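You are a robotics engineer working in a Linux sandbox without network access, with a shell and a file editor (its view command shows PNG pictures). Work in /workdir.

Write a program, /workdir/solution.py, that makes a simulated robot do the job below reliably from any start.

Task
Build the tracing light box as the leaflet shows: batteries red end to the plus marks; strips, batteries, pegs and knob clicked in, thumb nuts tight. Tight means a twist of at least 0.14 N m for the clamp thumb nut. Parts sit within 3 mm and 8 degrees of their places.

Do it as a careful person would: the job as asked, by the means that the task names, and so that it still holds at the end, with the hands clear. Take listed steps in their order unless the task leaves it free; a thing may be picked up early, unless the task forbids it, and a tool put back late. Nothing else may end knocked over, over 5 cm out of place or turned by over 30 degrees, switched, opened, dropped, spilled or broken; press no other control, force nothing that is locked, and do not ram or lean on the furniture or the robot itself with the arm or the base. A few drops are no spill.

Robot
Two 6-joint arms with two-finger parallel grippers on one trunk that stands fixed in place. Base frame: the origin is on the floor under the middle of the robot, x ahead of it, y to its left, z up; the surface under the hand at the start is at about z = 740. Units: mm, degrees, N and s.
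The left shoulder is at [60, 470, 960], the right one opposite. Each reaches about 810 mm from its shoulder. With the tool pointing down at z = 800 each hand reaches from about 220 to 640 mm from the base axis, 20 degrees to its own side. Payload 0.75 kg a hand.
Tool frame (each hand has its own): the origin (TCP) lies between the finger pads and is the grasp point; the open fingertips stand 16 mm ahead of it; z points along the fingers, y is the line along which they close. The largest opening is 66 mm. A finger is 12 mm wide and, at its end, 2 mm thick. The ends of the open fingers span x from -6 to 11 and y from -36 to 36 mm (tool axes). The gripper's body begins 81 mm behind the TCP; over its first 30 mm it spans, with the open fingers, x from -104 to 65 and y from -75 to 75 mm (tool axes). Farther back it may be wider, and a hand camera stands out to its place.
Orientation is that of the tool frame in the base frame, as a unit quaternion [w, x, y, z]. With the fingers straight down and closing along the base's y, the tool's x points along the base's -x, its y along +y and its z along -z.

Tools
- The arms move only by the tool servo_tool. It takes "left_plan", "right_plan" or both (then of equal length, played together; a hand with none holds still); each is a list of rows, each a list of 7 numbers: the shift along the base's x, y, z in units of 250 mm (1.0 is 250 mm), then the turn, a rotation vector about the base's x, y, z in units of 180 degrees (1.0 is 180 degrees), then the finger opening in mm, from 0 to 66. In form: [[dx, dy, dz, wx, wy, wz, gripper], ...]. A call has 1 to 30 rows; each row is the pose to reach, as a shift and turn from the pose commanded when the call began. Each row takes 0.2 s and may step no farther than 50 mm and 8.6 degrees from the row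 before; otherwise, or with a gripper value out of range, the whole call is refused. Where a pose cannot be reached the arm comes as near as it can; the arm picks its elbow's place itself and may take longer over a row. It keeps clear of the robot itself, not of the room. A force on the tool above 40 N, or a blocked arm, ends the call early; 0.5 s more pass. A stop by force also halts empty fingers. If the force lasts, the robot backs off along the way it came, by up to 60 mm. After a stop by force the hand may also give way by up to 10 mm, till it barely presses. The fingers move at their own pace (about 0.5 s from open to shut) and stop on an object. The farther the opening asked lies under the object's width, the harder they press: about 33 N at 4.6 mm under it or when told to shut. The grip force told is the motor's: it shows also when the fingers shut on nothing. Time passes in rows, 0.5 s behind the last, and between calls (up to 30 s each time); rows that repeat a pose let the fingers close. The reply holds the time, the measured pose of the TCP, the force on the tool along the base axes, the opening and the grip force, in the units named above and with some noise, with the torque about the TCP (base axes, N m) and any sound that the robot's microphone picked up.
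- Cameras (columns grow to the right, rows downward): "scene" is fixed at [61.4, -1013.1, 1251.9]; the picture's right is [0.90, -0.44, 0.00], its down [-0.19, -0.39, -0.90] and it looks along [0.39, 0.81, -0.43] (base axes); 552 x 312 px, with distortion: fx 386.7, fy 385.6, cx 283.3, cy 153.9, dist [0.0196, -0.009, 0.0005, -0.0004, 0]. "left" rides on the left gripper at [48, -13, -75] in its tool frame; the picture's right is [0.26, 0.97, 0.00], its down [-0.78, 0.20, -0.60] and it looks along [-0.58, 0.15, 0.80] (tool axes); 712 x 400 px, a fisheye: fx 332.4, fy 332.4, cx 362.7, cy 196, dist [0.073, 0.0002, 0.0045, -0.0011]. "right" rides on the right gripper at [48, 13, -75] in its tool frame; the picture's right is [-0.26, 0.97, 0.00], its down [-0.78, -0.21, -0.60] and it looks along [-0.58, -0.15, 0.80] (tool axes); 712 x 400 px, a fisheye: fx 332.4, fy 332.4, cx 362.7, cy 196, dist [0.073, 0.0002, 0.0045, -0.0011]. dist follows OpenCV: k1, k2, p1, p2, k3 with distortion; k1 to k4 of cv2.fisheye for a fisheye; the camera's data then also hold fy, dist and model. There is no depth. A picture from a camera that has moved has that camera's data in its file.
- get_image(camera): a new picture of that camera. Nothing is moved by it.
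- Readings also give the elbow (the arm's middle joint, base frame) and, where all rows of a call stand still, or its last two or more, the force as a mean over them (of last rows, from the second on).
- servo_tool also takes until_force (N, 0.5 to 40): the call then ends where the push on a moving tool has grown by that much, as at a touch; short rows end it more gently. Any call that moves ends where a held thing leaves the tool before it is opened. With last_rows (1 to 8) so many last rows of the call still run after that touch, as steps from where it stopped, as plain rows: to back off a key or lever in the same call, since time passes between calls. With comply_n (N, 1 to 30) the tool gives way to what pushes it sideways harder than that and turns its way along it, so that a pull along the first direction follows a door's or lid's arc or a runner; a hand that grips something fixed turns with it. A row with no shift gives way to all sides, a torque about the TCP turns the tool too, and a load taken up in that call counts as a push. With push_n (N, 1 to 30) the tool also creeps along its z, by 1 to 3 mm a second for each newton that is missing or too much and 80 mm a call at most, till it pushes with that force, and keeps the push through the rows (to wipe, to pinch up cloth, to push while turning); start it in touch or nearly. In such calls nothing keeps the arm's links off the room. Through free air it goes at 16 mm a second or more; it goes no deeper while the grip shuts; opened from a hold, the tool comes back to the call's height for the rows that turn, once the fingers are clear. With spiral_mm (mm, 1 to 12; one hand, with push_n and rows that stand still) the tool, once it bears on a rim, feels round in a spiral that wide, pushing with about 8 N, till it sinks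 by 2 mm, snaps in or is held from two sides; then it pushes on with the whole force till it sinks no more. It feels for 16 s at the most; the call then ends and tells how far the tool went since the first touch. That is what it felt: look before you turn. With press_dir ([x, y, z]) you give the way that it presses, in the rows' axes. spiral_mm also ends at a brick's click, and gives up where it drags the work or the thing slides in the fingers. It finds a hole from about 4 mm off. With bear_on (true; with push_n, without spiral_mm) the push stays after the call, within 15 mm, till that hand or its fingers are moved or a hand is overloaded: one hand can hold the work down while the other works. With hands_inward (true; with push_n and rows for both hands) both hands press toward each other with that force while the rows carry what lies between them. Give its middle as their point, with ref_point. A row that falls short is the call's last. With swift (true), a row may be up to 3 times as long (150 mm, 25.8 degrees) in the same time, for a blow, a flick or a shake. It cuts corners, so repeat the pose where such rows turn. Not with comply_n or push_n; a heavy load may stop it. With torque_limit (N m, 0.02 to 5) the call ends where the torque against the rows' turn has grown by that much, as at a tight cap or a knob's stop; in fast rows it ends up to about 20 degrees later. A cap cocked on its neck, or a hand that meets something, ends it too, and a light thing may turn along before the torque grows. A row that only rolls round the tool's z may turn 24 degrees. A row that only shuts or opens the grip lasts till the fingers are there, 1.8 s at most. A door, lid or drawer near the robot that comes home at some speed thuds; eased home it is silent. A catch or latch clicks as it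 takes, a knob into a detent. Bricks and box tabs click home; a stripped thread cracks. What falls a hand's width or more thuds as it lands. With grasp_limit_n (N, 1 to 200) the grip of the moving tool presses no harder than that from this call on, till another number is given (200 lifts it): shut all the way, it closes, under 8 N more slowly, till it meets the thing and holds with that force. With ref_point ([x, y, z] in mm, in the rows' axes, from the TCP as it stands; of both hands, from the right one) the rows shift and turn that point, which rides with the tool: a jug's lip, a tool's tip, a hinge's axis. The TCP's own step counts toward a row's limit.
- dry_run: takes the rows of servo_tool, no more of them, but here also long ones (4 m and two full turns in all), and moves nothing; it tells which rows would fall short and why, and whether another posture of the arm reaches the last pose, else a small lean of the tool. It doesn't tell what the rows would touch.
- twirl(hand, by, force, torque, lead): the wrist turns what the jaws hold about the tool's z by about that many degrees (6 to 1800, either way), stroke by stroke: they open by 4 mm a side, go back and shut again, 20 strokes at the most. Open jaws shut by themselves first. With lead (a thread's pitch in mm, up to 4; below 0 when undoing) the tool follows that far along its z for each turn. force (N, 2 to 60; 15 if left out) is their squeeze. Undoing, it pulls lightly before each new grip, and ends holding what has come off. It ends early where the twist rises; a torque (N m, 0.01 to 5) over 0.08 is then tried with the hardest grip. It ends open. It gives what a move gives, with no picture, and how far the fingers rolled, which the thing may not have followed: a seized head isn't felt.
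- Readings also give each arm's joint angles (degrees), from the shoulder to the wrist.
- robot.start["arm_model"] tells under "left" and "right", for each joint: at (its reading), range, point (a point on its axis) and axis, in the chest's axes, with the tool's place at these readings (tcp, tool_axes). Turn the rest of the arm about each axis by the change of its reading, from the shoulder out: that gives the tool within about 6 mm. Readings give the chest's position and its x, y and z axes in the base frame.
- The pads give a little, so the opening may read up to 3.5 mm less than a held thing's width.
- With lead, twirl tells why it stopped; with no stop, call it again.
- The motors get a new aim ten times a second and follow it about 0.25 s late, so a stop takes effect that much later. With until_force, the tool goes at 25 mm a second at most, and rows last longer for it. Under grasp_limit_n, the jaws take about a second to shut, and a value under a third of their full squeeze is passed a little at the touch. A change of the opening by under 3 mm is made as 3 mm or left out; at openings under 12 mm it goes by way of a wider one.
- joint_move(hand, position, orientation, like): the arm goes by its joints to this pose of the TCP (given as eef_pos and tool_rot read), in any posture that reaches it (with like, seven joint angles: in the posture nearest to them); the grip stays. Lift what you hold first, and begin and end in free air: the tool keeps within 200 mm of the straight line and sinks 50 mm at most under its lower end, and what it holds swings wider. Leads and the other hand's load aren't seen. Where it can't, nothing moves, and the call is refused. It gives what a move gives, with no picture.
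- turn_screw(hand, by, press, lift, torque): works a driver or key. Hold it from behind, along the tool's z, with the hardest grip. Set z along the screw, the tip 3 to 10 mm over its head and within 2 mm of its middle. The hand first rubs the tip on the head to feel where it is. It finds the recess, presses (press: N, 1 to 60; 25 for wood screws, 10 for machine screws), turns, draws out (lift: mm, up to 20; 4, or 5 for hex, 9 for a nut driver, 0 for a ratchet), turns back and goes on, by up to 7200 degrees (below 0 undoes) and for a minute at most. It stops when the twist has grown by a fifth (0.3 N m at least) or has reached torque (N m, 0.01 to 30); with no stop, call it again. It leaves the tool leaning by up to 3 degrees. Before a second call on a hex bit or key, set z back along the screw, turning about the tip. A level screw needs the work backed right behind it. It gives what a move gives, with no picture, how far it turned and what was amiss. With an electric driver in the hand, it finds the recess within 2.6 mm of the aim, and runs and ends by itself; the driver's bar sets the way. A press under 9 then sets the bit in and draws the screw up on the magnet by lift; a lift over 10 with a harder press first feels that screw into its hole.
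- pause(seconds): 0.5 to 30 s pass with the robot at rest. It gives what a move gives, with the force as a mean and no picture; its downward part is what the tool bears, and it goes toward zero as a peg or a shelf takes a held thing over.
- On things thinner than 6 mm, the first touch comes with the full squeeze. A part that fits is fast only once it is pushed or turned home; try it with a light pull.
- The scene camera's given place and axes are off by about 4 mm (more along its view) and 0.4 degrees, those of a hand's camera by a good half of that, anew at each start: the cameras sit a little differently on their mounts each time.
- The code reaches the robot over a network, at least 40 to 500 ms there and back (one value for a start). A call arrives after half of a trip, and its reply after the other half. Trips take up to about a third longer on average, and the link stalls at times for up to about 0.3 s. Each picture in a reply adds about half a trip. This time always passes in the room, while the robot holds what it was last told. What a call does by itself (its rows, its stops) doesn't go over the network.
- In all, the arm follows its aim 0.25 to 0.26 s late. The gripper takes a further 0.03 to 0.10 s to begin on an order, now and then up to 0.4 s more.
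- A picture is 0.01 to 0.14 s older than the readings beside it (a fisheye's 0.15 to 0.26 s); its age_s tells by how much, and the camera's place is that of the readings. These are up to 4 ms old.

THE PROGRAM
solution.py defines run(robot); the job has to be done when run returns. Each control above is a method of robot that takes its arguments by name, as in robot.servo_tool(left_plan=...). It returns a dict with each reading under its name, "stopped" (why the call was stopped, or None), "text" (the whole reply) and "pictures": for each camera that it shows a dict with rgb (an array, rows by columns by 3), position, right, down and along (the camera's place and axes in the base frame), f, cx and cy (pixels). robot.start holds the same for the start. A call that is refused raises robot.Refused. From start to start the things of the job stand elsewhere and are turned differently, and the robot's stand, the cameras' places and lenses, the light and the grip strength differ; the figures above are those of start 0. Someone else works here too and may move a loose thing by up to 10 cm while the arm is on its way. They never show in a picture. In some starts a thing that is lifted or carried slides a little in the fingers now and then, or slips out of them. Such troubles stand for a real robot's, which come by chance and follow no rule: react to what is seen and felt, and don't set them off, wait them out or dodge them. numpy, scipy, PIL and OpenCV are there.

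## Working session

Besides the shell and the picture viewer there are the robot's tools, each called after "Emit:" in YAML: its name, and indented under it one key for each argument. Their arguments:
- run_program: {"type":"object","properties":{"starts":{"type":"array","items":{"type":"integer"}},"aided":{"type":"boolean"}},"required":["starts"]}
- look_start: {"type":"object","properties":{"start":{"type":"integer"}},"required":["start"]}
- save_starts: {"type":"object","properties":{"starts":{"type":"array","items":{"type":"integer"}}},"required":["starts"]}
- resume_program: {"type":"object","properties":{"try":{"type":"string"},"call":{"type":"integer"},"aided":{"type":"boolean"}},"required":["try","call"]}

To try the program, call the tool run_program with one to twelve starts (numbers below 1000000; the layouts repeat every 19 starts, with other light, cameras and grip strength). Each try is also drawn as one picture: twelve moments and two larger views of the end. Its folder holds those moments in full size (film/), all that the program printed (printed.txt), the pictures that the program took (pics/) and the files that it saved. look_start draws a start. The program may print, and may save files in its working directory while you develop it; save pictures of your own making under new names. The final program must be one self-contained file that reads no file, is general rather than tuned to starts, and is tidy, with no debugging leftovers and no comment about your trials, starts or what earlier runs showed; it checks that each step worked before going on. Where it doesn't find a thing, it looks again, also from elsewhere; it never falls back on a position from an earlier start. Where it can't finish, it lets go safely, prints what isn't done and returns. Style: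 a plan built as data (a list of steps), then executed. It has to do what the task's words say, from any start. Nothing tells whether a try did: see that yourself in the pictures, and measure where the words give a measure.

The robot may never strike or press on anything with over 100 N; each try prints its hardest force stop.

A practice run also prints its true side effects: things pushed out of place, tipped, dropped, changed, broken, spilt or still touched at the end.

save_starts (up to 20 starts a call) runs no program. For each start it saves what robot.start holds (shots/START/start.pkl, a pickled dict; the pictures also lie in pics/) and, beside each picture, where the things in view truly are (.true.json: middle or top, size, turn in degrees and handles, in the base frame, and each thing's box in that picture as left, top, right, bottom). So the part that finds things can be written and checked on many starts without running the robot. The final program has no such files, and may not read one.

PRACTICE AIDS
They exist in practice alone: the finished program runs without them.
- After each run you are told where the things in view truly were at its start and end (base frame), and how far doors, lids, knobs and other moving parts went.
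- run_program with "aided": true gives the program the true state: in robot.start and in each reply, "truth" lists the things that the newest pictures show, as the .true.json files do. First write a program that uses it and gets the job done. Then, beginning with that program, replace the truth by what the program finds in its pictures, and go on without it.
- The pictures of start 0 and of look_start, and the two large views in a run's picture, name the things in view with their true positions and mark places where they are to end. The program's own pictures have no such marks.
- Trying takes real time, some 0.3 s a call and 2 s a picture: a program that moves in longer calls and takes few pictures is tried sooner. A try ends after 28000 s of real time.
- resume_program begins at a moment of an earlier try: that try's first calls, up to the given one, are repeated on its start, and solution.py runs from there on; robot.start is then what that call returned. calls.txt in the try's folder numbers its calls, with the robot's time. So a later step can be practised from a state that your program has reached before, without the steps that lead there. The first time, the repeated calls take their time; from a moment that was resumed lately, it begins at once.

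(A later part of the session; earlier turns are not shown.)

```bash
cd /workdir; cat src/j_plan.py src/g_arm.py
```

```text
# ----------------------------------------------------------------------------------------------
# Choosing how to hold a part
# ----------------------------------------------------------------------------------------------

DEPTHS = {7.0: 0.0, 5.5: 0.0, 4.0: 0.15, 2.5: 0.6, 1.0: 1.2, -0.5: 1.9, -2.0: 2.8}   # fingertips beyond the middle: cost
PLAYS = {6.5: 0.0, 3.5: 0.5}                                                            # room for each finger: cost
HOVER = 32.0


@cache
def grips(name):
    """All the ways of holding a kind of part: the tool's poses in its frame, the widths and the costs."""
    kind, found = KINDS[name], []
    for line, width, middle, cost in kind.pinches:
        for sign, turn in itertools.product((1,) if kind.round and line is X else BOTH,
                                            (0,) if kind.round and line is Z else np.arange(0, 360, 5)):
            z = rot(line, turn) @ np.roll(line, 1)
            axes = frame(z, np.cross(sign * line, z))
            found += [(pose(middle - axes @ (TIP - depth * Z), axes), width, cost + extra) for depth, extra in DEPTHS.items()]
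    tools, widths, costs = (np.array(column) for column in zip(*found))
    cameras = tools @ pose(CAMERA_PLACE, frame(CAMERA_VIEW, Y))
    seen = (kind.shape.skin[::3] - cameras[:, None, :3, 3]) @ cameras[:, :3, :3]
    unseen = (np.abs(seen[..., 0]) > 1.6 * seen[..., 2]) | (np.abs(seen[..., 1]) > 0.68 * seen[..., 2])
    return tools, widths, costs + 3 * unseen.mean(1)


def shun(arm, name, grip):
    """Makes a grip that has failed, and those much like it, dearer."""
    tools = grips(name)[0]
    like = (np.einsum("gij,ij->g", tools[:, :3, :3], grip[:3, :3]) > 2.97) & (np.linalg.norm(tools[:, :3, 3] - grip[:3, 3], axis=1) < 8)
    arm.shunned[name] = arm.shunned.get(name, 0) + 0.7 * like


def twins(kind, T):
    return T @ np.array([pose(axes=axes) for axes in kind.twins])


def tilt_of(tools):
    return np.degrees(np.arccos(np.clip(-tools[..., 2, 2], -1, 1)))


def floor_room(tools, widths):
    """Roughly how far the hand stays above the bare mat and table."""
    tips = tools[..., :3, :3] @ TIP + tools[..., :3, 3]
    lowest_tip = tips[..., 2] - 4.8 * np.abs(tools[..., 2, 0]) - (widths / 2 + 2) * np.abs(tools[..., 2, 1])
    lowest_body = (tools[..., 2, :3] @ BODY_CORNERS.T).min(-1) + tools[..., 2, 3] - BODY_MARGIN
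    return np.minimum(lowest_tip - level(tips), lowest_body - TABLE_LEVEL)


def ease(arm, tools, widths, spare=5):
    """How awkward these tool poses are for an arm; infinite where it cannot take them or the table is in the way."""
    cost = np.full(tools.shape[:-2], np.inf)
    near = tools[..., 2, 2] < -0.5
    tools = tools[near]
    joints, leeway = arm.leeway(tools)
    awkward = ((tilt_of(tools) / 38) ** 2 + (joints[:, 5] / 150) ** 2 + (joints[:, 3] / 100) ** 2
               + 2.5 * ramp(leeway, 22, 5) ** 2 + 0.6 * ramp(joints[:, 4], 35, 10)
               + 1.5 * ramp(-tools[:, 2, :3] @ CAMERA_VIEW, 0.55, 0.1) ** 2)
    cost[near] = np.where((leeway > spare) & (floor_room(tools, np.broadcast_to(widths, near.shape)[near]) > 0.4), awkward, np.inf)
    return cost


def cramped(room):
    return 0.16 * np.maximum(3.0 - room, 0) ** 2


def way_out(tool):
    """The steepest way up in which the open fingers slide off what lies between them."""
    return unit(Z - tool[2, 1] * tool[:3, 1])


def upper_finger(tool):
    """The way to the higher of the two fingers; it shrinks to nothing where they are level."""
    return tool[:3, 1] * np.clip(tool[2, 1] / 0.3, -1, 1)


def best_tool(arms, tools, opening, others, onward, extra=0.0):
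    """Of some tool poses, the easiest that has room and from which the arm can go on by a shift: arm and pose."""
    arms, scene, best = list(arms), Scene(others), (np.inf, None, None)
    costs = np.array([np.maximum(ease(arm, tools, opening), ease(arm, shifted(tools, onward), opening, 2)) + extra for arm in arms])
    for a, k in zip(*np.unravel_index(np.argsort(costs, axis=None)[:600], costs.shape)):
        if costs[a, k] >= best[0]:
            break
        room = hand_room(scene, tools[k], opening, 4)
        if room > 0.6 and costs[a, k] + cramped(room) < best[0]:
            best = costs[a, k] + cramped(room), arms[a], tools[k]
    if best[1] is None:
        raise Trouble("there is no room for the fingers")
    return best[1:]


class Site:
    """The choices of an arm for one part at some poses: costs by pose and grip, made truer on demand."""

    def __init__(self, arm, name, poses, others, chosen=slice(None), leaning=False, twists=(0,)):
        self.lying, self.twist = np.repeat(poses, len(twists), axis=0), np.tile(np.abs(twists), len(poses))
        poses = np.array([moved(T, np.r_[0, 0, 0, 0, 0, twist]) for T in poses for twist in twists]) if any(twists) else poses
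        self.arm, self.shape, self.poses, self.others = arm, KINDS[name].shape, poses, others
        self.grips, self.widths, self.own_cost = (column[chosen] for column in grips(name))
        self.own_cost = self.own_cost + arm.shunned.get(name, np.zeros(len(grips(name)[0])))[chosen]
        self.leaning = np.broadcast_to(leaning, len(poses))
        self.cost = np.full((len(poses), len(self.grips)), np.inf)
        m, g = np.nonzero(poses[:, 2, :3] @ self.grips[:, :3, 2].T < -0.5)
        self.cost[m, g] = ease(arm, poses[m] @ self.grips[g], self.widths[g]) + self.twist[m] / 6
        self.jaws, self.scenes, self.around = np.zeros(self.cost.shape), {}, Scene(others)

    def also(self, motion):
        """Strikes out the choices at which the arm could not go on with this motion of the part."""
        m, g = np.nonzero(np.isfinite(self.cost))
        stuck = self.arm.leeway(motion @ self.poses[m] @ self.grips[g])[1] < 4
        self.cost[m[stuck], g[stuck]] = np.inf
        return self

    def sift(self):
        """Strikes out at once the choices at which the ends of the fingers would meet something."""
        m, g = np.nonzero(np.isfinite(self.cost))
        if len(m):
            half = (self.widths[g] / 2 + min(PLAYS) + 0.15 * self.twist[m])[:, None, None] * Y
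            ends, tools = finger_rings([0, 9, 27]).reshape(-1, 3) + half, self.poses[m] @ self.grips[g]
            points = np.concatenate([ends, ends * (1, -1, 1)], 1) @ tools[:, :3, :3].transpose(0, 2, 1) + tools[:, None, :3, 3]
            blocked = self.around.distance(points.reshape(-1, 3), 1).reshape(len(m), -1).min(1) < 0.4
            self.cost[m[blocked], g[blocked]] = np.inf
        return self

    def check(self, m, g):
        """Looks for room for the hand at one choice; tells whether that had been done before."""
        if self.jaws[m, g]:
            return True
        if m not in self.scenes:
            self.scenes[m] = Scene(self.others + ([] if self.leaning[m] else [(self.shape, self.lying[m])]))
        scene, tool, best = self.scenes[m], self.poses[m] @ self.grips[g], (np.inf, OPEN)
        if hand_room(self.around, tool, self.widths[g], 4) < 0.4:
            self.cost[m, g] = np.inf
            return False
        for play, extra in PLAYS.items():
            jaws = self.widths[g] + 2 * play + 0.3 * self.twist[m]
            opened = shifted(tool, play * upper_finger(tool)) if self.leaning[m] else tool
            room = hand_room(scene, opened, jaws, 4)
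            if room > 0.4 and hand_room(scene, shifted(opened, 12 * way_out(tool)), jaws, 4) > 0.4:
                best = min(best, (extra + cramped(room), jaws))
            if best[0] < 0.5:
                break
        self.cost[m, g] += best[0]
        self.jaws[m, g] = best[1]
        return False

    def varied(self, count):
        """The best grips that have room here, no two of them much alike, with their costs."""
        found, left = [], np.zeros(len(self.widths))
        for _ in range(900):
            total = self.own_cost + self.cost.min(0) + left
            g = total.argmin()
            if np.isinf(total[g]) or len(found) == count:
                break
            if self.check(self.cost[:, g].argmin(), g):
                found.append((g, total[g]))
                same = np.einsum("gij,ij->g", self.grips[:, :3, :3], self.grips[g, :3, :3]) > 2.985
                left[same & (np.linalg.norm(self.grips[:, :3, 3] - self.grips[g, :3, 3], axis=1) < 12)] = np.inf
        return np.array([g for g, _ in found], int), np.array([cost for _, cost in found])


@dataclass
class Move:
    """One arm takes a part with one grip and brings it to a pose."""
    cost: float
    arm: Arm
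    grip: np.ndarray     # the tool in the part's frame
    width: float
    start: np.ndarray
    end: np.ndarray
    jaws: tuple          # the openings at the start and at the end
    choice: int          # which of the poses offered the end is
    lying: np.ndarray = None     # how the part will lie, if it is only laid down
    onward: float = 0.0          # and the cost of going on from there


def cheapest(start, end):
    """The best move from one site to another, or None."""
    for _ in range(500):
        total = start.own_cost + start.cost.min(0) + end.cost.min(0)
        g = total.argmin()
        if np.isinf(total[g]):
            break
        m, n = start.cost[:, g].argmin(), end.cost[:, g].argmin()
        if start.check(m, g) and end.check(n, g):
            return Move(total[g], start.arm, start.grips[g], start.widths[g], start.poses[m], end.poses[n],
                        (start.jaws[m, g], end.jaws[n, g]), n)
    return None


def goal(arm, name, target, others):
    """The site of a part's place."""
    site = Site(arm, name, twins(KINDS[name], target), others).also(pose(25 * Z))
    if name == "nut":
        site.also(target @ pose(axes=rot(Z, -45)) @ inv(target))
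    site.cost *= 1.4
    return site.sift()


def direct_move(arms, thing, target, others):
    """The best way of taking a part straight to its place, or None."""
    moves = [cheapest(Site(arm, thing.name, twins(thing.kind, thing.pose), others).sift(), goal(arm, thing.name, target, others))
             for arm in arms]
    return min(filter(None, moves), key=lambda move: move.cost, default=None)


def set_down(kind, place, axes):
    """The pose of a part with these axes that touches the mat at a place."""
    return pose(np.r_[place[:2], -(kind.shape.skin @ axes[2]).min()], axes)


@cache
def leans(name, rest):
    """The turns from a way of lying out of which a part falls back into it, each with a cost."""
    kind, found = KINDS[name], [(np.eye(3), 0.0)]
    axes = kind.rests[rest][0]
    for line in (X, -X, Y, -Y):
        heights = np.array([set_down(kind, X, rot(line, a) @ axes)[2, 3] for a in range(60)])
        tipping = int(np.argmax(np.diff(heights[::2], append=-1) < 0)) * 2
        if heights.max() - heights[0] > 1 and heights[tipping] - heights[0] < 6:
            found += [(rot(line, a), 0.4 + a / 30) for a in {min(tipping - 4, 40), min(tipping - 12, 30), min(tipping - 22, 18)} if a > 8]
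    return found


def free_spots(others):
    """Places on the mat with room about them, spread all over it."""
    places = np.array([(x, y, 3.0) for x in np.arange(MAT_X[0] + 25, MAT_X[1] - 20, 8) for y in np.arange(MAT_Y[0] + 25, MAT_Y[1] - 20, 8)])
    room = Scene(others).distance(places, 45)
    found = []
    while room.max() > 16:
        found.append(places[room.argmax()])
        room[np.linalg.norm(places - found[-1], axis=1) < 45] = 0
    return found


def resting_places(arms, thing, target, others):
    """Ways of laying a part on the mat: which rest, the pose, and what it costs to go on from there."""
    kind, standing = thing.kind, [(FITTINGS, HERE)] + [body for body in others if body[0] not in (BOARD, TABLE)]
    scene, found = Scene(standing), []
    for spot, (rest, (axes, period)) in itertools.product(free_spots(standing), enumerate(kind.rests)):
        for turn in np.arange(0, max(period, 1), 20):
            T = set_down(kind, spot, rot(Z, turn) @ axes)
            outline = apply(T, kind.shape.skin[::3])
            room = scene.distance(outline, 20).min() if kind.shape.size > 20 else scene.distance(T[None, :3, 3], 40)[0] - kind.shape.size
            if room > 7 and (level(outline + 0.2 * (outline - spot)) == 0).all():
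                found.append((rest, T, 1.5 * ramp(room, 20, 7)))
    rests, poses, cost_of_room = (np.array(column) for column in zip(*found))
    middle = np.mean([apply(arm.calibration.base_pose(), shoulder(arm.side)) for arm in arms], axis=0) + 280 * X
    onward = 25 + 12 * (poses[:, 2, 2] < -0.7) + 6 * (rests > 0) + np.linalg.norm((poses[:, :3, 3] - middle)[:, :2], axis=1) / 40
    for arm, rest in itertools.product(arms, set(rests) if target is not None else ()):
        site, own = goal(arm, thing.name, target, others), rests == rest
        tools = twins(kind, set_down(kind, X, kind.rests[rest][0]))[:, None] @ site.grips
        lying_cost = np.where(floor_room(tools, site.widths + 8) > 0.4, (tilt_of(tools) / 38) ** 2, np.inf)
        site.cost += lying_cost.min(0)
        for g, cost in zip(*site.varied(8)):
            for twin in twins(kind, HERE)[np.isfinite(lying_cost[:, g])]:
                there = ease(arm, poses[own] @ (twin @ site.grips[g]), site.widths[g] + 8, 9)
                onward[own] = np.minimum(onward[own], there + cost - lying_cost[:, g].min())
    return rests, poses, cost_of_room + onward


def detour(arms, thing, target, others):
    """The best move that lays a part down where it can be taken better, or None."""
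    kind, options = thing.kind, []
    rests, lying, onward = resting_places(arms, thing, target, others)
    for arm in arms:
        start, twists = twins(kind, thing.pose), (0, -15, 15, -30, 30) if kind.shape.size < 30 else (0, -12, 12)
        chosen = Site(arm, thing.name, start, others, twists=twists).sift().varied(22)[0]
        if not len(chosen):
            continue
        far = np.linalg.norm(lying[:, :3, 3] - apply(arm.calibration.base_pose(), shoulder(arm.side)), axis=1)
        rank = onward + np.maximum(far - 560, 0) / 25
        offers = []
        for k in np.concatenate([order[rests[order] == rest][:50] for order in [rank.argsort()] for rest in set(rests)]):
            about = lying[k, :3, :3] @ kind.rests[rests[k]][0].T
            for lean, cost in leans(thing.name, rests[k]):
                T = set_down(kind, lying[k, :3, 3], about @ lean @ kind.rests[rests[k]][0])
                offers += [(k, twin, cost) for twin in twins(kind, T)[::3 if kind.round else 1]]
        which, poses, costs = (np.array(column) for column in zip(*offers))
        end = Site(arm, thing.name, poses, others, chosen, costs > 0)
        end.cost += (costs + onward[which])[:, None]
        move = cheapest(Site(arm, thing.name, start, others, chosen, twists=twists).sift(), end)
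        if move:
            move.lying, move.onward = lying[which[move.choice]], onward[which[move.choice]]
            options.append(move)
    return min(options, key=lambda move: move.cost, default=None)


def next_move(arms, thing, target, others, choosy):
    """Straight to the place, or by a detour where that cannot be or (if choosy) is clearly the harder way."""
    direct = direct_move(arms, thing, target, others)
    if direct and (direct.cost < 5.5 or not choosy):
        return direct
    around = detour(arms, thing, target, others)
    if direct and around and direct.cost < 1.5 + around.onward + 0.3 * (around.cost - around.onward):
        return direct
    return around or direct
# ----------------------------------------------------------------------------------------------
# Moving a soft arm
# ----------------------------------------------------------------------------------------------

STIFFNESS = np.array([3700.0, 3900.0, 3600.0, 1000.0, 1000.0, 1000.0])   # N mm for a degree
ROW_UNITS = np.array([250, 250, 250, 180, 180, 180])
REACH, LEAST_PITCH, OPEN, EMPTY = 603.0, 6.0, 66.0, 2.0


def give(side, joints):
    """By how many degrees each joint sags under the arm's weight, and how far friction holds it back."""
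    tool, elbow, wrist, axes = links(side, joints)
    hand = wrist + 100 * tool[:3, 2]

    def torque(joint, pivot, at):
        return axes[joint] @ np.cross(at - pivot, -Z)
    sag = np.array([0, 0.00245 * torque(1, shoulder(side), hand), 0.0019 * torque(2, elbow, hand),
                    0.005 * torque(3, wrist, hand), 0.005 * torque(4, wrist, hand), 0])
    return sag, np.array([0.31, 0.12, 0.26, 0.15, 0.12, 0.15]) + np.array([0, 0.5, 0.25, 0.2, 0.2, 0]) * np.abs(sag)


def eased(count):
    u = np.arange(1, count + 1) / count
    return u * u * (3 - 2 * u)


class Arm:
    """One arm. Poses are those of the tool at the board; joint angles are as the arm reads them."""

    def __init__(self, robot, calibration, side):
        self.robot, self.calibration, self.side = robot, calibration, side
        self.joints, self.command, self.anchored, self.held, self.hold = None, None, False, None, None
        self.shunned = {}    # for a kind of part, the added cost of grips that have failed
        self.clicked = False
        self.take(robot.start)
        self.jaws = min(OPEN, round(self.opening))

    def take(self, reply):
        def read(name):
            return reply[f"{self.side}_{name}"]
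        joints = np.delete(np.array(read("joint angles"), float), 2)
        if self.joints is not None:
            self.calibration.arm_moved(self.side, joints - self.joints)
        self.joints, self.opening, self.reply = joints, read("opening"), reply
        self.told = pose(read("eef_pos"), Rotation.from_quat(np.roll(read("tool_rot"), -1)).as_matrix())
        self.wrench = np.r_[read("contact_force"), read("ft_torque")]
        self.listen(reply)

    def listen(self, reply):
        sounds = " ".join(line for line in reply["text"].splitlines() if "heard" in line)
        self.clicked |= "snap" in sounds or "click" in sounds

    @property
    def tool(self):
        return self.calibration.tool(self.side, self.joints, self.told)

    def tool_at(self, joints):
        return self.calibration.base_pose() @ links(self.side, joints + self.calibration.offsets(self.side))[0]

    def leeway(self, tools):
        """For tool poses: the joint angles, and the mm or degrees that they leave to the nearest limit."""
        offsets = self.calibration.offsets(self.side)
        joints, stretch = postures(self.side, inv(self.calibration.base_pose()) @ tools)
        joints = joints - offsets
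        spare = np.minimum(joints - JOINT_LOW, JOINT_HIGH - joints).min(-1)
        return joints, np.minimum(np.minimum(spare, joints[..., 4] - LEAST_PITCH), np.minimum(REACH - stretch, 1.5 * (joints[..., 2] - 20)))

    def solve(self, tool, spare=4.0):
        """The joint angles for a tool pose, or None where the arm cannot take it."""
        joints, leeway = self.leeway(tool)
        return joints if leeway > spare else None

    def exact_joints(self):
        """The joint angles, more finely than they are read."""
        slopes = jacobian(self.side, self.joints)[:3, :3]
        miss = self.told[:3, 3] - links(self.side, self.joints)[0][:3, 3]
        return self.joints + np.r_[np.linalg.solve(slopes.T @ slopes + 4 * np.eye(3), slopes.T @ miss), 0, 0, 0]

    def bend(self, joints, force, at=None):
        """How far the motors' aim must lie beyond these angles for the tool to press with a force at a point."""
        torque = np.cross(np.zeros(3) if at is None else at - self.tool_at(joints)[:3, 3], force)
        to_base = self.calibration.base_pose()[:3, :3]
        return np.r_[np.degrees(np.asarray(force, float) @ to_base), torque @ to_base] @ jacobian(self.side, joints) / STIFFNESS

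    def aim(self, joints, way=0):
        """What the motors must be told for the arm to come to these angles, each joint moving its way."""
        sag, band = give(self.side, joints)
        return joints - sag + way * band

    def anchor(self):
        """Gives the motors a known aim at which the arm stays where it is."""
        self.command = self.aim(self.exact_joints())
        tool = links(self.side, self.command)[0]
        try:
            self.take(self.robot.joint_move(hand=self.side, position=tool[:3, 3].tolist(),
                                            orientation=np.roll(Rotation.from_matrix(tool[:3, :3]).as_quat(), 1).tolist(),
                                            like=np.insert(self.command, 2, 0).tolist()))
            self.anchored = True
        except self.robot.Refused:
            self.anchored = False

    def send(self, aims, jaws=None, **options):
        """Plays aims for the motors, a row each or more; tells whether they all ran."""
        jaws = np.broadcast_to(self.jaws if jaws is None else jaws, len(aims))
        rows, last = [], self.command
        for aim, width in zip(aims, jaws):
            step = gap(links(self.side, last)[0], links(self.side, aim)[0])
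            count = int(max(norm(step[:3]) / 44, norm(step[3:]) / 7.8) / (3 if options.get("swift") else 1)) + 1
            rows += [(last + (aim - last) * (k + 1) / count, float(width)) for k in range(count)]
            last = aim
        for first in range(0, len(rows), 30):
            part, start = rows[first:first + 30], links(self.side, self.command)[0]
            plan = [(gap(start, links(self.side, aim)[0]) / ROW_UNITS).tolist() + [width] for aim, width in part]
            self.take(self.robot.servo_tool(**{self.side + "_plan": plan}, **options))
            self.command, self.jaws = part[-1]
            halted = self.reply["stopped"] or "out of reach" in self.reply["text"]
            if halted:
                self.anchor()
            if self.held and self.jaws == 0 and self.opening < EMPTY:
                raise Trouble(f"the {self.held.name} slipped out of the fingers")
            if halted:
                return False
        return True

    def leading(self, path, start):
        """The aims that take the arm along a path of joint angles, and the way in which each joint arrives."""
        aims, last, way = [], start, np.zeros(6)
        for joints in path:
            moving = np.abs(joints - last) > 0.025
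            way, last = np.where(moving, np.sign(joints - last), way), np.where(moving, joints, last)
            aims.append(self.aim(joints, way))
        return aims, way

    def follow(self, path, jaws=None, **options):
        """Goes along a path of joint angles and comes to rest at its end; tells whether nothing stopped it."""
        aims, way = self.leading(path, self.exact_joints())
        return self.send(aims + [aims[-1]] * 2 + [self.aim(path[-1], 0.3 * way)], jaws, **options)

    def sweep(self, corners, speed=30.0):
        """Joint angles along straight lines in joint space, about speed mm a row, easing in and out."""
        corners = np.array([self.exact_joints(), *corners])
        lengths = [max(norm(jacobian(self.side, (a + b) / 2)[:3] @ (b - a)), 4 * np.abs(b - a).max(), 1e-6)
                   for a, b in zip(corners, corners[1:])]
        marks = np.r_[0, np.cumsum(lengths)]
        at = eased(int(marks[-1] / speed) + 2) * marks[-1]
        return np.column_stack([np.interp(at, marks, column) for column in corners.T])

    def line(self, start, end, count):
        """Joint angles along a straight line of the tool; None where that leaves the arm's reach."""
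        path = [self.solve(moved(start, gap(start, end) * u), 0) for u in eased(count)]
        return None if any(joints is None for joints in path) else np.array(path)

    def glide(self, end, speed=8.0, jaws=None):
        """Moves the tool in a straight line, about speed mm a row."""
        step = gap(self.tool, end)
        path = self.line(self.tool, end, int(max(norm(step[:3]), 2.5 * norm(step[3:])) / speed) + 2)
        if path is None:
            raise Trouble("a place is out of reach")
        return self.follow(path, jaws)

    def miss(self, tool):
        """From the fingertips to where they are in this tool pose."""
        return apply(tool, TIP) - apply(self.tool, TIP)

    def relax(self):
        """Lets the arm stop pressing on whatever it touches."""
        self.send([self.aim(self.exact_joints())] * 2)

    def rock(self, tool, radius, rows, force=0.0, at=None):
        """Circles the tool about a pose, in circles that die down, and presses down with a force at a point."""
        k = np.arange(1, rows + 1)
        radii = radius * np.minimum(np.minimum(4 * k / rows, 1), 2.4 * (1 - k / rows))
        circles = radii[:, None] * np.c_[np.cos(0.9 * k), np.sin(0.9 * k), 0 * k]
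        path = self.leeway(np.array([shifted(tool, shift) for shift in circles]))[0]
        aims = self.leading(path, self.exact_joints())[0] + [self.aim(path[-1])] * 2
        return self.send(np.array(aims) + self.bend(path[-1], -force * Z, at=at))

    def set_jaws(self, width, **options):
        self.send([self.command] * 2, width, **options)
```

```bash
cd /workdir; cat src/i_find.py src/k_world.py
```

```text
# ----------------------------------------------------------------------------------------------
# Finding the parts
# ----------------------------------------------------------------------------------------------

CELL = 2.0
MAP_X, MAP_Y = np.arange(-250, 290, CELL), np.arange(-640, 520, CELL)
MAP = np.dstack(np.meshgrid(MAP_X, MAP_Y, indexing="ij"))
LEAFLET = Shape([block((-3, 0), (-210, 210), (0, 297), "white"), block((-1, 120), (-205, 205), (0, 60), "white")], 50)
LEAFLET_LEAN = 20


def ramp(value, zero, one):
    return np.clip((value - zero) / (one - zero), 0, 1)


def paint_images(picture):
    """For each paint, how much each pixel looks like it, from 0 to 1, judged against what lies around."""
    rgb = picture.image
    r, g, b = np.moveaxis(rgb, -1, 0)
    top = np.maximum(np.maximum(r, g), b) + 8
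    ruddy, yellow = (r - g) / top, (g - b) / top
    rows, columns = top.shape
    pixels = np.dstack(np.meshgrid(np.arange(1.5, columns, 4), np.arange(1.5, rows, 4)))
    _, solid, normal = (scene := Scene([(BOARD, HERE)])).cast(picture.pose[:3, 3], picture.rays(pixels).reshape(-1, 3))
    behind = scene.looks(solid, normal)[0].reshape(pixels.shape[:2])

    def whole(small):
        return cv2.resize(small.astype(np.float32), (columns, rows))

    def table_mean(image):
        use = ((behind == PAINT["table"]) & picture.free[1::4, 1::4] & (np.abs(yellow[1::4, 1::4] - 0.15) < 0.17)).astype(np.float32)
        return whole(cv2.GaussianBlur(use * image[1::4, 1::4], (0, 0), 9) / (cv2.GaussianBlur(use, (0, 0), 9) + 1e-6))
    mat, wood = whole(behind == PAINT["mat"]), whole(ndimage.binary_dilation(behind == PAINT["wood"]))
    table = whole(behind == PAINT["table"])
    warm = table * np.maximum(table_mean(ruddy + yellow), 0.07) + wood * (1 - table) * 0.3 + (1 - table) * (1 - wood) * 0.4
    pale = ramp((ruddy + yellow) / warm, 0.75, 0.45) * ramp(ruddy, -0.11, -0.05)
    least = np.maximum(0.16 + 0.16 * wood, table * (table_mean(ruddy) + 0.1))
    glare = mat * (1 - wood) * ramp(g, 205, 235) * ramp(ruddy, -0.04, 0)
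    return dict(
        blue=ramp(yellow, -0.1, -0.2),
        red=ramp(ruddy, 0.3, 0.5) * ramp(yellow, 0.16, 0.08),
        orange=np.maximum(ramp(ruddy - least, 0, 0.09) * ramp(yellow, 0.08, 0.16) * ramp(yellow - ruddy, 0.16, 0.08),
                          mat * (1 - wood) * ramp(r, 244, 252) * ramp(ruddy, 0.08, 0.14) * ramp(yellow, 0.4, 0.33)),
        brass=np.maximum(ramp(yellow - 0.1 * (1 - mat), 0.17, 0.28) * ramp(yellow - ruddy, 0.06, 0.16), 0.6 * glare),
        black=ramp(top, 165, 120) * ramp(np.maximum(np.abs(ruddy), np.abs(ruddy + yellow)), 0.2, 0.1) * ramp(ruddy, -0.15, -0.09),
        led=ramp(yellow - table * table_mean(yellow), 0.04, 0.12) * ramp(ruddy, 0.14, 0.08) * ramp(ruddy, -0.1, -0.05) * ramp(g, 120, 160),
        white=pale * ramp(top, 115, 160), grey=pale * ramp(top, 60, 90))


def likeness(picture, paints, pixels):
    """How much the picture looks like any of these paints at the pixels."""
    if picture.paints is None:
        picture.paints = {name: (255 * image).astype(np.uint8) for name, image in paint_images(picture).items()}
    grid = np.asarray(pixels, np.float32).reshape(len(pixels), -1, 2)
    found = [cv2.remap(picture.paints[name], grid[..., 0], grid[..., 1], cv2.INTER_LINEAR) for name in paints]
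    return np.max(found, axis=0).reshape(pixels.shape[:-1]) / 255


def height_map(bodies):
    """The level of the broad surfaces of these bodies over the map's cells."""
    scene, heights = Scene(bodies), np.full(MAP.shape[:2], TABLE_LEVEL, np.float32)
    for middle, reach in zip(scene.middle, scene.extent):
        if min(reach[:2]) > 8:
            under = np.ix_(np.abs(MAP_X - middle[0]) <= reach[0], np.abs(MAP_Y - middle[1]) <= reach[1])
            heights[under] = np.maximum(heights[under], middle[2] + reach[2])
    return heights


HEIGHTS = height_map([(BOARD, HERE)])


def paint_map(pictures, paints, heights):
    """How much each cell of the map, at these heights, looks like the paints, and whether it was seen."""
    ground = np.dstack([MAP, heights])
    total, weight = np.zeros(heights.shape), np.zeros(heights.shape)
    for picture in pictures:
        eye = picture.pose[:3, 3]
        near = tuple(slice(*np.searchsorted(axis, (at - 2 * eye[2], at + 2 * eye[2]))) for axis, at in zip((MAP_X, MAP_Y), eye))
        if ground[near].size:
            pixels, ray = picture.project(ground[near]), ground[near] - eye
            steep = picture.shows(pixels) * ramp(-unit(ray)[..., 2], 0.45, 0.95) ** 2 * (250 / np.linalg.norm(ray, axis=2)) ** 2
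            total[near] += steep * likeness(picture, paints, pixels)
            weight[near] += steep
    return (total / np.maximum(weight, 1e-3)).astype(np.float32), (weight > 0.01).astype(np.float32)


def find_leaflet(pictures):
    """The pose of the leaflet's stand, by its lower edge."""
    pale, seen = paint_map(pictures, ("grey",), np.full(MAP.shape[:2], TABLE_LEVEL))
    pale = (pale - 0.4) * seen * (MAP[..., 0] > MAT_X[1])
    grid, best = np.dstack(np.meshgrid(np.arange(-50, 51), np.arange(-120, 121), indexing="ij")) * CELL, (0, None)
    for yaw in range(-16, 17, 2):
        x, y = np.moveaxis(grid @ rot(Z, yaw)[:2, :2], -1, 0)
        template = ((np.abs(y) < 208) & (np.abs(x) < 20)) * np.sign(x) - ((np.abs(np.abs(y) - 220) < 12) & (x > 0) & (x < 20))
        _, score, _, (j, i) = cv2.minMaxLoc(cv2.filter2D(pale, -1, template.astype(np.float32), borderType=cv2.BORDER_CONSTANT))
        if score > best[0]:
            best = score, pose((MAP_X[i], MAP_Y[j], TABLE_LEVEL), rot(Z, yaw) @ rot(Y, LEAFLET_LEAN))
    return best[1] if best[0] > 500 else None


def candidates(kind, pictures, heights, allowed):
    """Places and headings, best first, where the pictures show a patch of the kind's size and paints."""
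    length, width, tall = np.ptp(kind.shape.skin @ kind.rests[0][0].T, axis=0)
    patch, seen = paint_map(pictures, [name for name in kind.paints if name != "grey"], heights + kind.raised + 0.7 * tall)
    half = int(np.hypot(length, width) / 2 / CELL) + 12
    grid = np.dstack(np.meshgrid(*[np.arange(-half, half + 1) * CELL] * 2, indexing="ij"))
    responses, yaws = [], np.arange(0, 180, 6) if max(length, width) > 40 else np.arange(0, 180, 45)
    for yaw in yaws:
        out = (np.abs(grid @ rot(Z, yaw)[:2, :2]) - (length / 2, width / 2)).max(2)
        inner, ring = (cv2.filter2D(patch, -1, k) / np.maximum(cv2.filter2D(seen, -1, k), least) for mask, least in
                       ((out < -0.5, 0.7), ((out > 5) & (out < 15), 0.3)) for k in [(mask / mask.sum()).astype(np.float32)])
        responses.append(inner - 1.3 * ring)
    best = np.max(responses, axis=0) * allowed
    peaks = np.argwhere((best == ndimage.maximum_filter(best, 7)) & (best > 0.17))
    return [(np.r_[MAP[i, j], heights[i, j] + kind.raised], yaws[np.argmax([r[i, j] for r in responses])])
            for i, j in sorted(peaks, key=lambda peak: -best[tuple(peak)])]


def evidence(kind, T, views):
    """How well the colours in the views bear out a part at this pose (up to 1), and the shift that they suggest."""
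    score, shift, weight = 0.0, np.zeros(3), 0.0
    for picture, others in views:
        outline = picture.project(apply(T, kind.shape.skin))
        scale = picture.focal[0] / norm(T[:3, 3] - picture.pose[:3, 3])
        step = max(np.sqrt(cv2.contourArea(cv2.convexHull(outline.astype(np.float32))) / 350), 0.9)
        margin = int(max((7 if kind.shape.size < 20 else 4) * scale / step, 2))
        low = np.maximum(outline.min(0) - margin * step, 0)
        high = np.minimum(outline.max(0) + margin * step, picture.free.shape[::-1])
        if (high - low < 2 * step).any():
            continue
        pixels = np.dstack(np.meshgrid(np.arange(low[0], high[0], step), np.arange(low[1], high[1], step)))
        hull = np.zeros(pixels.shape[:2], np.uint8)
        cv2.fillConvexPoly(hull, cv2.convexHull(np.round((outline - low) / step).astype(np.int32)), 1)
        pixels = pixels[(cv2.dilate(hull, np.ones((2 * margin + 1,) * 2, np.uint8)) > 0) & picture.shows(pixels)]
        scene = Scene([(kind.shape, T)] + others)
        _, solid, normal = scene.cast(picture.pose[:3, 3], picture.rays(pixels))
        paint, own = scene.looks(solid, normal)[0], (solid >= 0) & (solid < scene.first[1])
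        painted = np.isin(paint, [PAINT[name] for name in kind.paints])
        counted = own & (painted | (normal[:, 2] > 0.7) & (paint == PAINT["alloy"]))
        if counted.sum() > 10:
            inside = likeness(picture, kind.paints, pixels)
            for name in {"blue", "red"} & set(kind.paints):
                inside = np.where(paint == PAINT[name], likeness(picture, [name], pixels), inside)
            around = ~own & ~painted & ~np.isin(paint, (PAINT["alloy"], PAINT["hole"]))
            outside = likeness(picture, [name for name in kind.paints if name not in ("led", "grey")], pixels)
            sharp = counted.sum() * (step / scale) ** 2 * min(scale, 2.5) ** 2
            score += sharp * (inside[counted].sum() - 0.7 * outside[around].sum()) / counted.sum()
            share = np.where(own | around, outside, 0) + 1e-6
            middles = picture.on_level(np.array([pixels[own].mean(0), share @ pixels / share.sum()]), T[2, 3])
            shift += sharp * (middles[1] - middles[0])
            weight += sharp
    return score / max(weight, 1e-9), shift / max(weight, 1e-9)


def marked(kind, T, views):
    """How well the views show a small part's LEDs or hole where this pose has them, from -1 to 1; 0 if hidden."""
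    shape = kind.shape
    marks = np.flatnonzero(np.isin(shape.paint, (PAINT["led"], PAINT["hole"])))
    if len(marks) == 0 or shape.size > 60:
        return 0.0
    leds = shape.paint[marks[0]] == PAINT["led"]
    around = np.array([(np.cos(a), np.sin(a), 0) for a in np.arange(8) * np.pi / 4])
    votes = [0.0]
    for (picture, others), face in itertools.product(views, BOTH):
        eye = picture.pose[:3, 3]
        sharp = face * unit(eye - T[:3, 3]) @ T[:3, 2] * picture.focal[0] / norm(eye - T[:3, 3])
        if sharp < 0.3:
            continue
        height = (shape.high if face > 0 else shape.low)[2] * Z
        spots = shape.middle[marks] * (1, 1, 0) if leds else 1.6 * around
        points = apply(T, np.vstack([spots, spots + (5, 0, 0) if leds else 6.5 * around]) + height)
        depth = Scene([(shape, T)] + others).cast(eye, unit(points - eye))[0]
        pixels = picture.project(points)
        clear = (picture.shows(pixels) & (depth > np.linalg.norm(points - eye, axis=1) - 1.5)).reshape(2, -1).all(0)
        if clear.sum() >= 3:
            spot, side = picture.colours(pixels).reshape(2, -1, 3)[:, clear] + 10
            contrast = (np.median(side[:, 2] / side[:, 1] - spot[:, 2] / spot[:, 1]) / 0.05 if leds
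                        else (1 - spot.mean() / side.mean()) / 0.1)
            there = abs(shape.middle[marks[0], 2] + face * shape.half[marks[0], 2] - height[2]) < 1
            votes.append((np.clip(contrast - 1, -1, 1) if there else np.clip(1 - contrast, -1, 0)) * min(sharp, 1))
    return float(np.clip(max(votes) + min(votes), -1, 1))


def lying_spread(place, lift, lean, turn):
    return np.diag(np.array([place, place, lift, lean, lean, turn], float) ** 2)


def askew(kind, T):
    """By how many degrees a part is off the nearest of the ways in which it lies on a level surface."""
    if kind.round:
        return min(abs(angle(T[:3, 2], Z) - angle(s * axes[:, 2], Z)) for axes, _ in kind.rests for s in BOTH)
    return min(angle(T[2, :3], s * axes[2]) for axes, _ in kind.rests for s in BOTH)


def on_flat_ground(kind, T):
    """Whether a part at this pose has nothing but level mat or table under it."""
    under = apply(T, kind.shape.skin * 1.1)
    under[:, 2] = level(under) + 4
    return not kind.raised and np.ptp(under[:, 2]) == 0 and Scene([(FITTINGS, HERE)]).distance(under, 5).min() > 2


def worth_of(kind, fit, views):
    return (evidence(kind, fit.pose, views)[0] + 0.6 * fit.match + 0.25 * marked(kind, fit.pose, views)
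            - 0.003 * askew(kind, fit.pose) - 0.03 * (fit.pose[2, 2] < -0.7))


def identify(kind, spot, yaw, views):
    """The best account of a part lying near a spot, of all the ways it can lie: its worth and its fit."""
    guesses, long = [], kind.shape.size > 20
    for rest, (axes, period) in enumerate(kind.rests):
        for turn in yaw + np.arange(0, max(period, 1), 180 if long else 30):
            lying = rot(Z, turn) @ axes
            points = kind.shape.skin @ lying.T
            T = pose(spot - np.r_[(points.min(0) + points.max(0))[:2] / 2, points[:, 2].min()], lying)
            score, shift = evidence(kind, T, views[:2])
            guess = score, T, rest
            if not long:
                guess = max(guess, (evidence(kind, shifted(T, shift), views[:2])[0], shifted(T, shift), rest), key=lambda g: g[0])
            guesses.append(guess)
    guesses.sort(key=lambda guess: -guess[0])
    tried, best = [], (-1.0, None)
    for score, T, rest in guesses:
        if tried and (score < max(0.1, guesses[0][0] - 0.3) or tried.count(rest) >= (2 if long else 3)):
            continue
        tried.append(rest)
        lift, lean = (0.8, 1.5) if on_flat_ground(kind, T) else (4, 7)
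        fit = fit_body(views, kind.shape, T, lying_spread(4 if long else 2, lift, lean, 6 if long else 12), (10, 4), None, 24)
        best = max(best, (worth_of(kind, fit, views), fit), key=lambda entry: entry[0])
    return best


def best_views(pictures, point, size, others, count=3):
    """Those of the pictures that show most of what lies about a point."""
    around = point + size * np.array([(np.cos(a), np.sin(a), 0) for a in np.arange(8) * np.pi / 4] + [(0, 0, 0)])
    merits = []
    for picture in pictures:
        ray = point - picture.pose[:3, 3]
        merits.append(picture.shows(picture.project(around)).mean() ** 2 * ramp(-unit(ray)[2], 0.1, 0.8) / norm(ray))
    return [(pictures[k], others) for k in np.argsort(merits)[::-1][:count] if merits[k] > 0.1 * max(merits)]


def search(wanted, pictures, bodies, heights, allowed):
    """The parts that the pictures show besides the given bodies; wanted: so many of each of some like kinds."""
    found, failures, total = [], 0, sum(wanted.values())
    for spot, yaw in candidates(KINDS[next(iter(wanted))], pictures, heights, allowed):
        others = bodies + [(KINDS[name].shape, fit.pose) for _, name, fit in (max(accounts) for accounts in found)]
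        if Scene(others).distance(spot[None] + (0, 0, 5))[0] < 1.5:
            continue
        views = best_views(pictures, spot + (0, 0, 5), KINDS[next(iter(wanted))].shape.size, others)
        accounts = [(worth, name, fit) for name in wanted for worth, fit in [identify(KINDS[name], spot, yaw, views)]]
        if max(accounts)[0] > 0.62 and Scene(others).distance(max(accounts)[2].pose[None, :3, 3])[0] > 1:
            found.append(accounts)
        else:
            failures += 1
        if sum(max(accounts)[0] > 1.0 for accounts in found) >= total or len(found) + failures >= total + 5:
            break
    found = sorted(found, key=lambda accounts: -max(accounts)[0])[:total]
    names = [k for k, count in enumerate(wanted.values()) for _ in range(count)]
    choice = max(set(itertools.permutations(names, len(found))), key=lambda c: sum(a[k][0] for a, k in zip(found, c)))
    return [Thing(name, fit.pose, worth) for worth, name, fit in (accounts[k] for accounts, k in zip(found, choice))]
# ----------------------------------------------------------------------------------------------
# Looking
# ----------------------------------------------------------------------------------------------

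SURVEY = dict(left=[(70, 290), (-185, 290), (-185, 90), (80, 70)],
              right=[(-185, -100), (-185, -300), (-185, -490), (60, -480), (90, -310), (90, -130)])
SECOND_SURVEY = dict(left=[(160, 420), (-60, 440), (-230, 420), (-60, 200), (-230, 190), (-60, 0), (140, 170)],
                     right=[(140, -30), (-60, -150), (-230, 0), (-230, -200), (-230, -400), (-60, -380), (-60, -580), (170, -560), (170, -380), (150, -220)])
STOCK = [{"panel": 1}, {"scale bar": 1}, {"peg bar": 1}, {"battery": 4}, {"strip": 5}, {"nut": 4},
         {"flat peg": 2, "round peg": 1}, {"knob": 1}]


class Bench:
    """The two arms, and what is known of the things before them."""

    def __init__(self, robot):
        self.robot, self.calibration, self.things = robot, Calibration(), []
        self.leaflet = pose((140, -20, TABLE_LEVEL), rot(Y, LEAFLET_LEAN))
        self.arms = {side: Arm(robot, self.calibration, side) for side in SIDE}
        self.landmark, self.in_landmark, self.heights, self.duds = BOARD, [], HEIGHTS, []
        self.home = self.begun = self.last_move = None

    def bodies(self, *but):
        held = {arm.held: arm.tool @ arm.hold for arm in self.arms.values() if arm.held}
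        return [(thing.shape, held.get(thing, thing.pose)) for thing in self.things if thing not in but]

    def renew_landmark(self):
        """The large parts that are built in count as part of the board."""
        large = [thing for thing in self.things if thing.built_in and thing.shape.size > 60]
        if large != self.in_landmark:
            self.in_landmark, self.landmark = large, joined([(BOARD, HERE)] + [(thing.shape, thing.pose) for thing in large])
            self.heights = height_map([(self.landmark, HERE)])

    def ground(self, point):
        return self.heights[np.abs(MAP_X - point[0]).argmin(), np.abs(MAP_Y - point[1]).argmin()]

    def photo(self, arm, reply=None):
        """A picture of the arm's camera, with the pose that the calibration gives it."""
        reply = reply or self.robot.get_image(camera=arm.side)
        arm.listen(reply)
        picture = Picture(reply["pictures"][arm.side])
        picture.reading = arm.side, arm.joints, arm.told
        first = Calibration.FIRST[arm.side] + 12
        own = np.eye(42)[first:first + 6]
        spread = own @ self.calibration.spread @ own.T
        if arm.held is None and arm.opening > 60 and np.trace(spread[:3, :3]) > 0.03:
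            found = finger_step(picture, self.calibration.mount(arm.side), arm.opening, spread + np.diag([0.1] * 3 + [1e-4] * 3))
            if found:
                self.calibration.learn(own, *found)
        picture.free = finger_mask(picture, self.calibration.mount(arm.side), arm.opening)
        picture.pose = self.calibration.camera(*picture.reading)
        return picture

    def register(self, picture):
        """Fits the board in the picture and learns from that; tells whether it fitted."""
        views = [(picture, self.bodies(*self.in_landmark))]
        slopes = self.calibration.board_slopes(*picture.reading)
        spread = slopes @ self.calibration.spread @ slopes.T
        ahead = picture.on_level(picture.centre - (0, 90), 0)
        sway = max(norm(picture.project(apply(moved(HERE, step), ahead)) - picture.project(ahead))
                   for step in np.linalg.cholesky(spread + 1e-9 * np.eye(6)).T)
        if sway > 6:
            rough = fit_body(views, self.landmark, HERE, spread, (40, 20), None, 100)
            picture.pose = inv(rough.pose) @ picture.pose
            fit = fit_body(views, self.landmark, HERE, spread / 9, (12, 6, 3), GRID, 60)
            fit.pose = rough.pose @ fit.pose
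        else:
            fit = fit_body(views, self.landmark, HERE, spread, (int(6 + 3 * sway), 3), GRID, 12)
        picture.match = fit.match
        if fit.match < 0.3 or fit.count < 60:
            picture.pose = self.calibration.camera(*picture.reading)
            return False
        seen = inv(fit.pose) @ self.calibration.camera(*picture.reading)
        self.calibration.learn(slopes, gap(HERE, fit.pose), fit.information / 3)
        picture.pose = seen
        return True

    def look(self, arm):
        picture = self.photo(arm)
        self.register(picture)
        return picture

    def find_board(self):
        pictures = [self.photo(arm, self.robot.start) for arm in self.arms.values()]
        board = rough_board(pictures)
        self.calibration.base = inv(board) @ self.calibration.base
        self.calibration.spread[36:, 36:] = np.diag(np.array([15, 15, 5, 0.05, 0.05, 3.0]) ** 2)
        for picture in pictures:
            picture.pose = self.calibration.camera(*picture.reading)
            self.register(picture)
        return pictures

    def surroundings(self, but=None):
        return [(BOARD, HERE), (TABLE, HERE), (LEAFLET, self.leaflet), (TRUNK, self.calibration.base_pose())] + self.bodies(but)

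    def room(self, scene, tools, opening, load=None, within=25.0):
        """How near the hand, and the points it carries, come to the scene at these tool poses."""
        return min(min(hand_room(scene, tool, opening, within),
                       within if load is None else scene.distance(apply(tool, load), within).min()) for tool in tools)

    def outward(self, arm, point):
        return heading(point - apply(self.calibration.base_pose(), shoulder(arm.side)))

    def raised(self, arm, joints, by):
        """Joint angles with the hand that much higher, and drawn in as far as the arm needs for that."""
        tool = arm.tool_at(joints)
        inward = -rot(Z, self.outward(arm, tool[:3, 3])) @ X
        options = (arm.solve(shifted(tool, by * Z + back * inward)) for back in (0, 8, 20, 40, 70, -25, -60))
        return next((found for found in options if found is not None), joints)

    def travel(self, arm, joints, jaws=None):
        """Takes the hand to these joint angles through free air."""
        if not arm.anchored:
            arm.anchor()
        scene = Scene(self.surroundings(arm.held))
        load = None if arm.held is None else apply(arm.hold, arm.held.shape.skin)
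        width = max(arm.opening, jaws or 0)
        ends = [arm.exact_joints(), joints]
        needed = min(14, self.room(scene, map(arm.tool_at, ends), width, load) - 2)
        top = max(arm.tool_at(end)[2, 3] for end in ends)
        best = (-np.inf, None)
        for rise in (None, 0, 35, 80, 140):
            over = [] if rise is None else [self.raised(arm, end, top + rise - arm.tool_at(end)[2, 3]) for end in ends]
            room = self.room(scene, map(arm.tool_at, arm.sweep(over + [joints], 22)), width, load)
            best = max(best, (room, over), key=lambda option: option[0])
            if room >= needed:
                break
        return arm.follow(arm.sweep(best[1] + [joints], 36 if arm.held is None else 28), jaws)

    def park(self, arm):
        joints = arm.solve(self.calibration.base_pose() @ pose((330, -430 * SIDE[arm.side], 990), DOWN))
        if np.abs(joints - arm.joints).max() > 6:
            self.travel(arm, joints)

    def viewpoint(self, arm, point, distance, swing=0):
        """Joint angles from which the arm's camera sees a point clear of the fingers, steeply from above."""
        scene, mount = Scene(self.surroundings(arm.held)), self.calibration.mount(arm.side)
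        aim = apply(mount, distance * unit((0, -0.28, 1)))
        for tilt, less in itertools.product((-12, -4, 4, 12, 20, 30, 40), (1, 0.5)):
            axes = rot(Z, self.outward(arm, point)) @ rot(Y, -tilt) @ rot(Z, swing * less) @ DOWN
            tool = pose(point - axes @ aim, axes)
            joints = arm.solve(tool)
            if joints is not None and self.room(scene, [tool], OPEN) > 18:
                return joints
        return None

    def survey(self, round_trip):
        pictures = []
        for side, places in round_trip.items():
            arm = self.arms[side]
            self.make_way(arm)
            for place in places:
                joints = self.viewpoint(arm, np.r_[place, 0.0], 245)
                if joints is not None:
                    self.travel(arm, joints, OPEN)
                    pictures.append(self.look(arm))
        return pictures

    def make_way(self, arm):
        for other in self.arms.values():
            if other is not arm:
                self.park(other)

    def free_cells(self):
        ahead, aside = np.moveaxis((MAP - self.leaflet[:2, 3]) @ rot(Z, heading(self.leaflet[:, 0]))[:2, :2], -1, 0)
        return (ahead < -4) | (np.abs(aside) > 212 + 0.5 * ahead)

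    def missing(self):
        """For each group of like kinds, how many of each have not been found."""
        names = [thing.name for thing in self.things]
        groups = [{name: count - names.count(name) for name, count in group.items() if count > names.count(name)} for group in STOCK]
        return [group for group in groups if group]

    def take_stock(self, pictures):
        """Finds what is missing; places where a closer look showed nothing come last."""
        allowed = self.free_cells()
        for duds in (self.duds, [])[not self.duds:]:
            for wanted in self.missing():
                near = [np.linalg.norm(MAP - dud.pose[:2, 3], axis=2) < 15 for dud in duds if dud.name in wanted]
                self.things += search(wanted, pictures, [(BOARD, HERE)] + self.bodies(), self.heights, allowed & ~np.any(near, axis=0))
```

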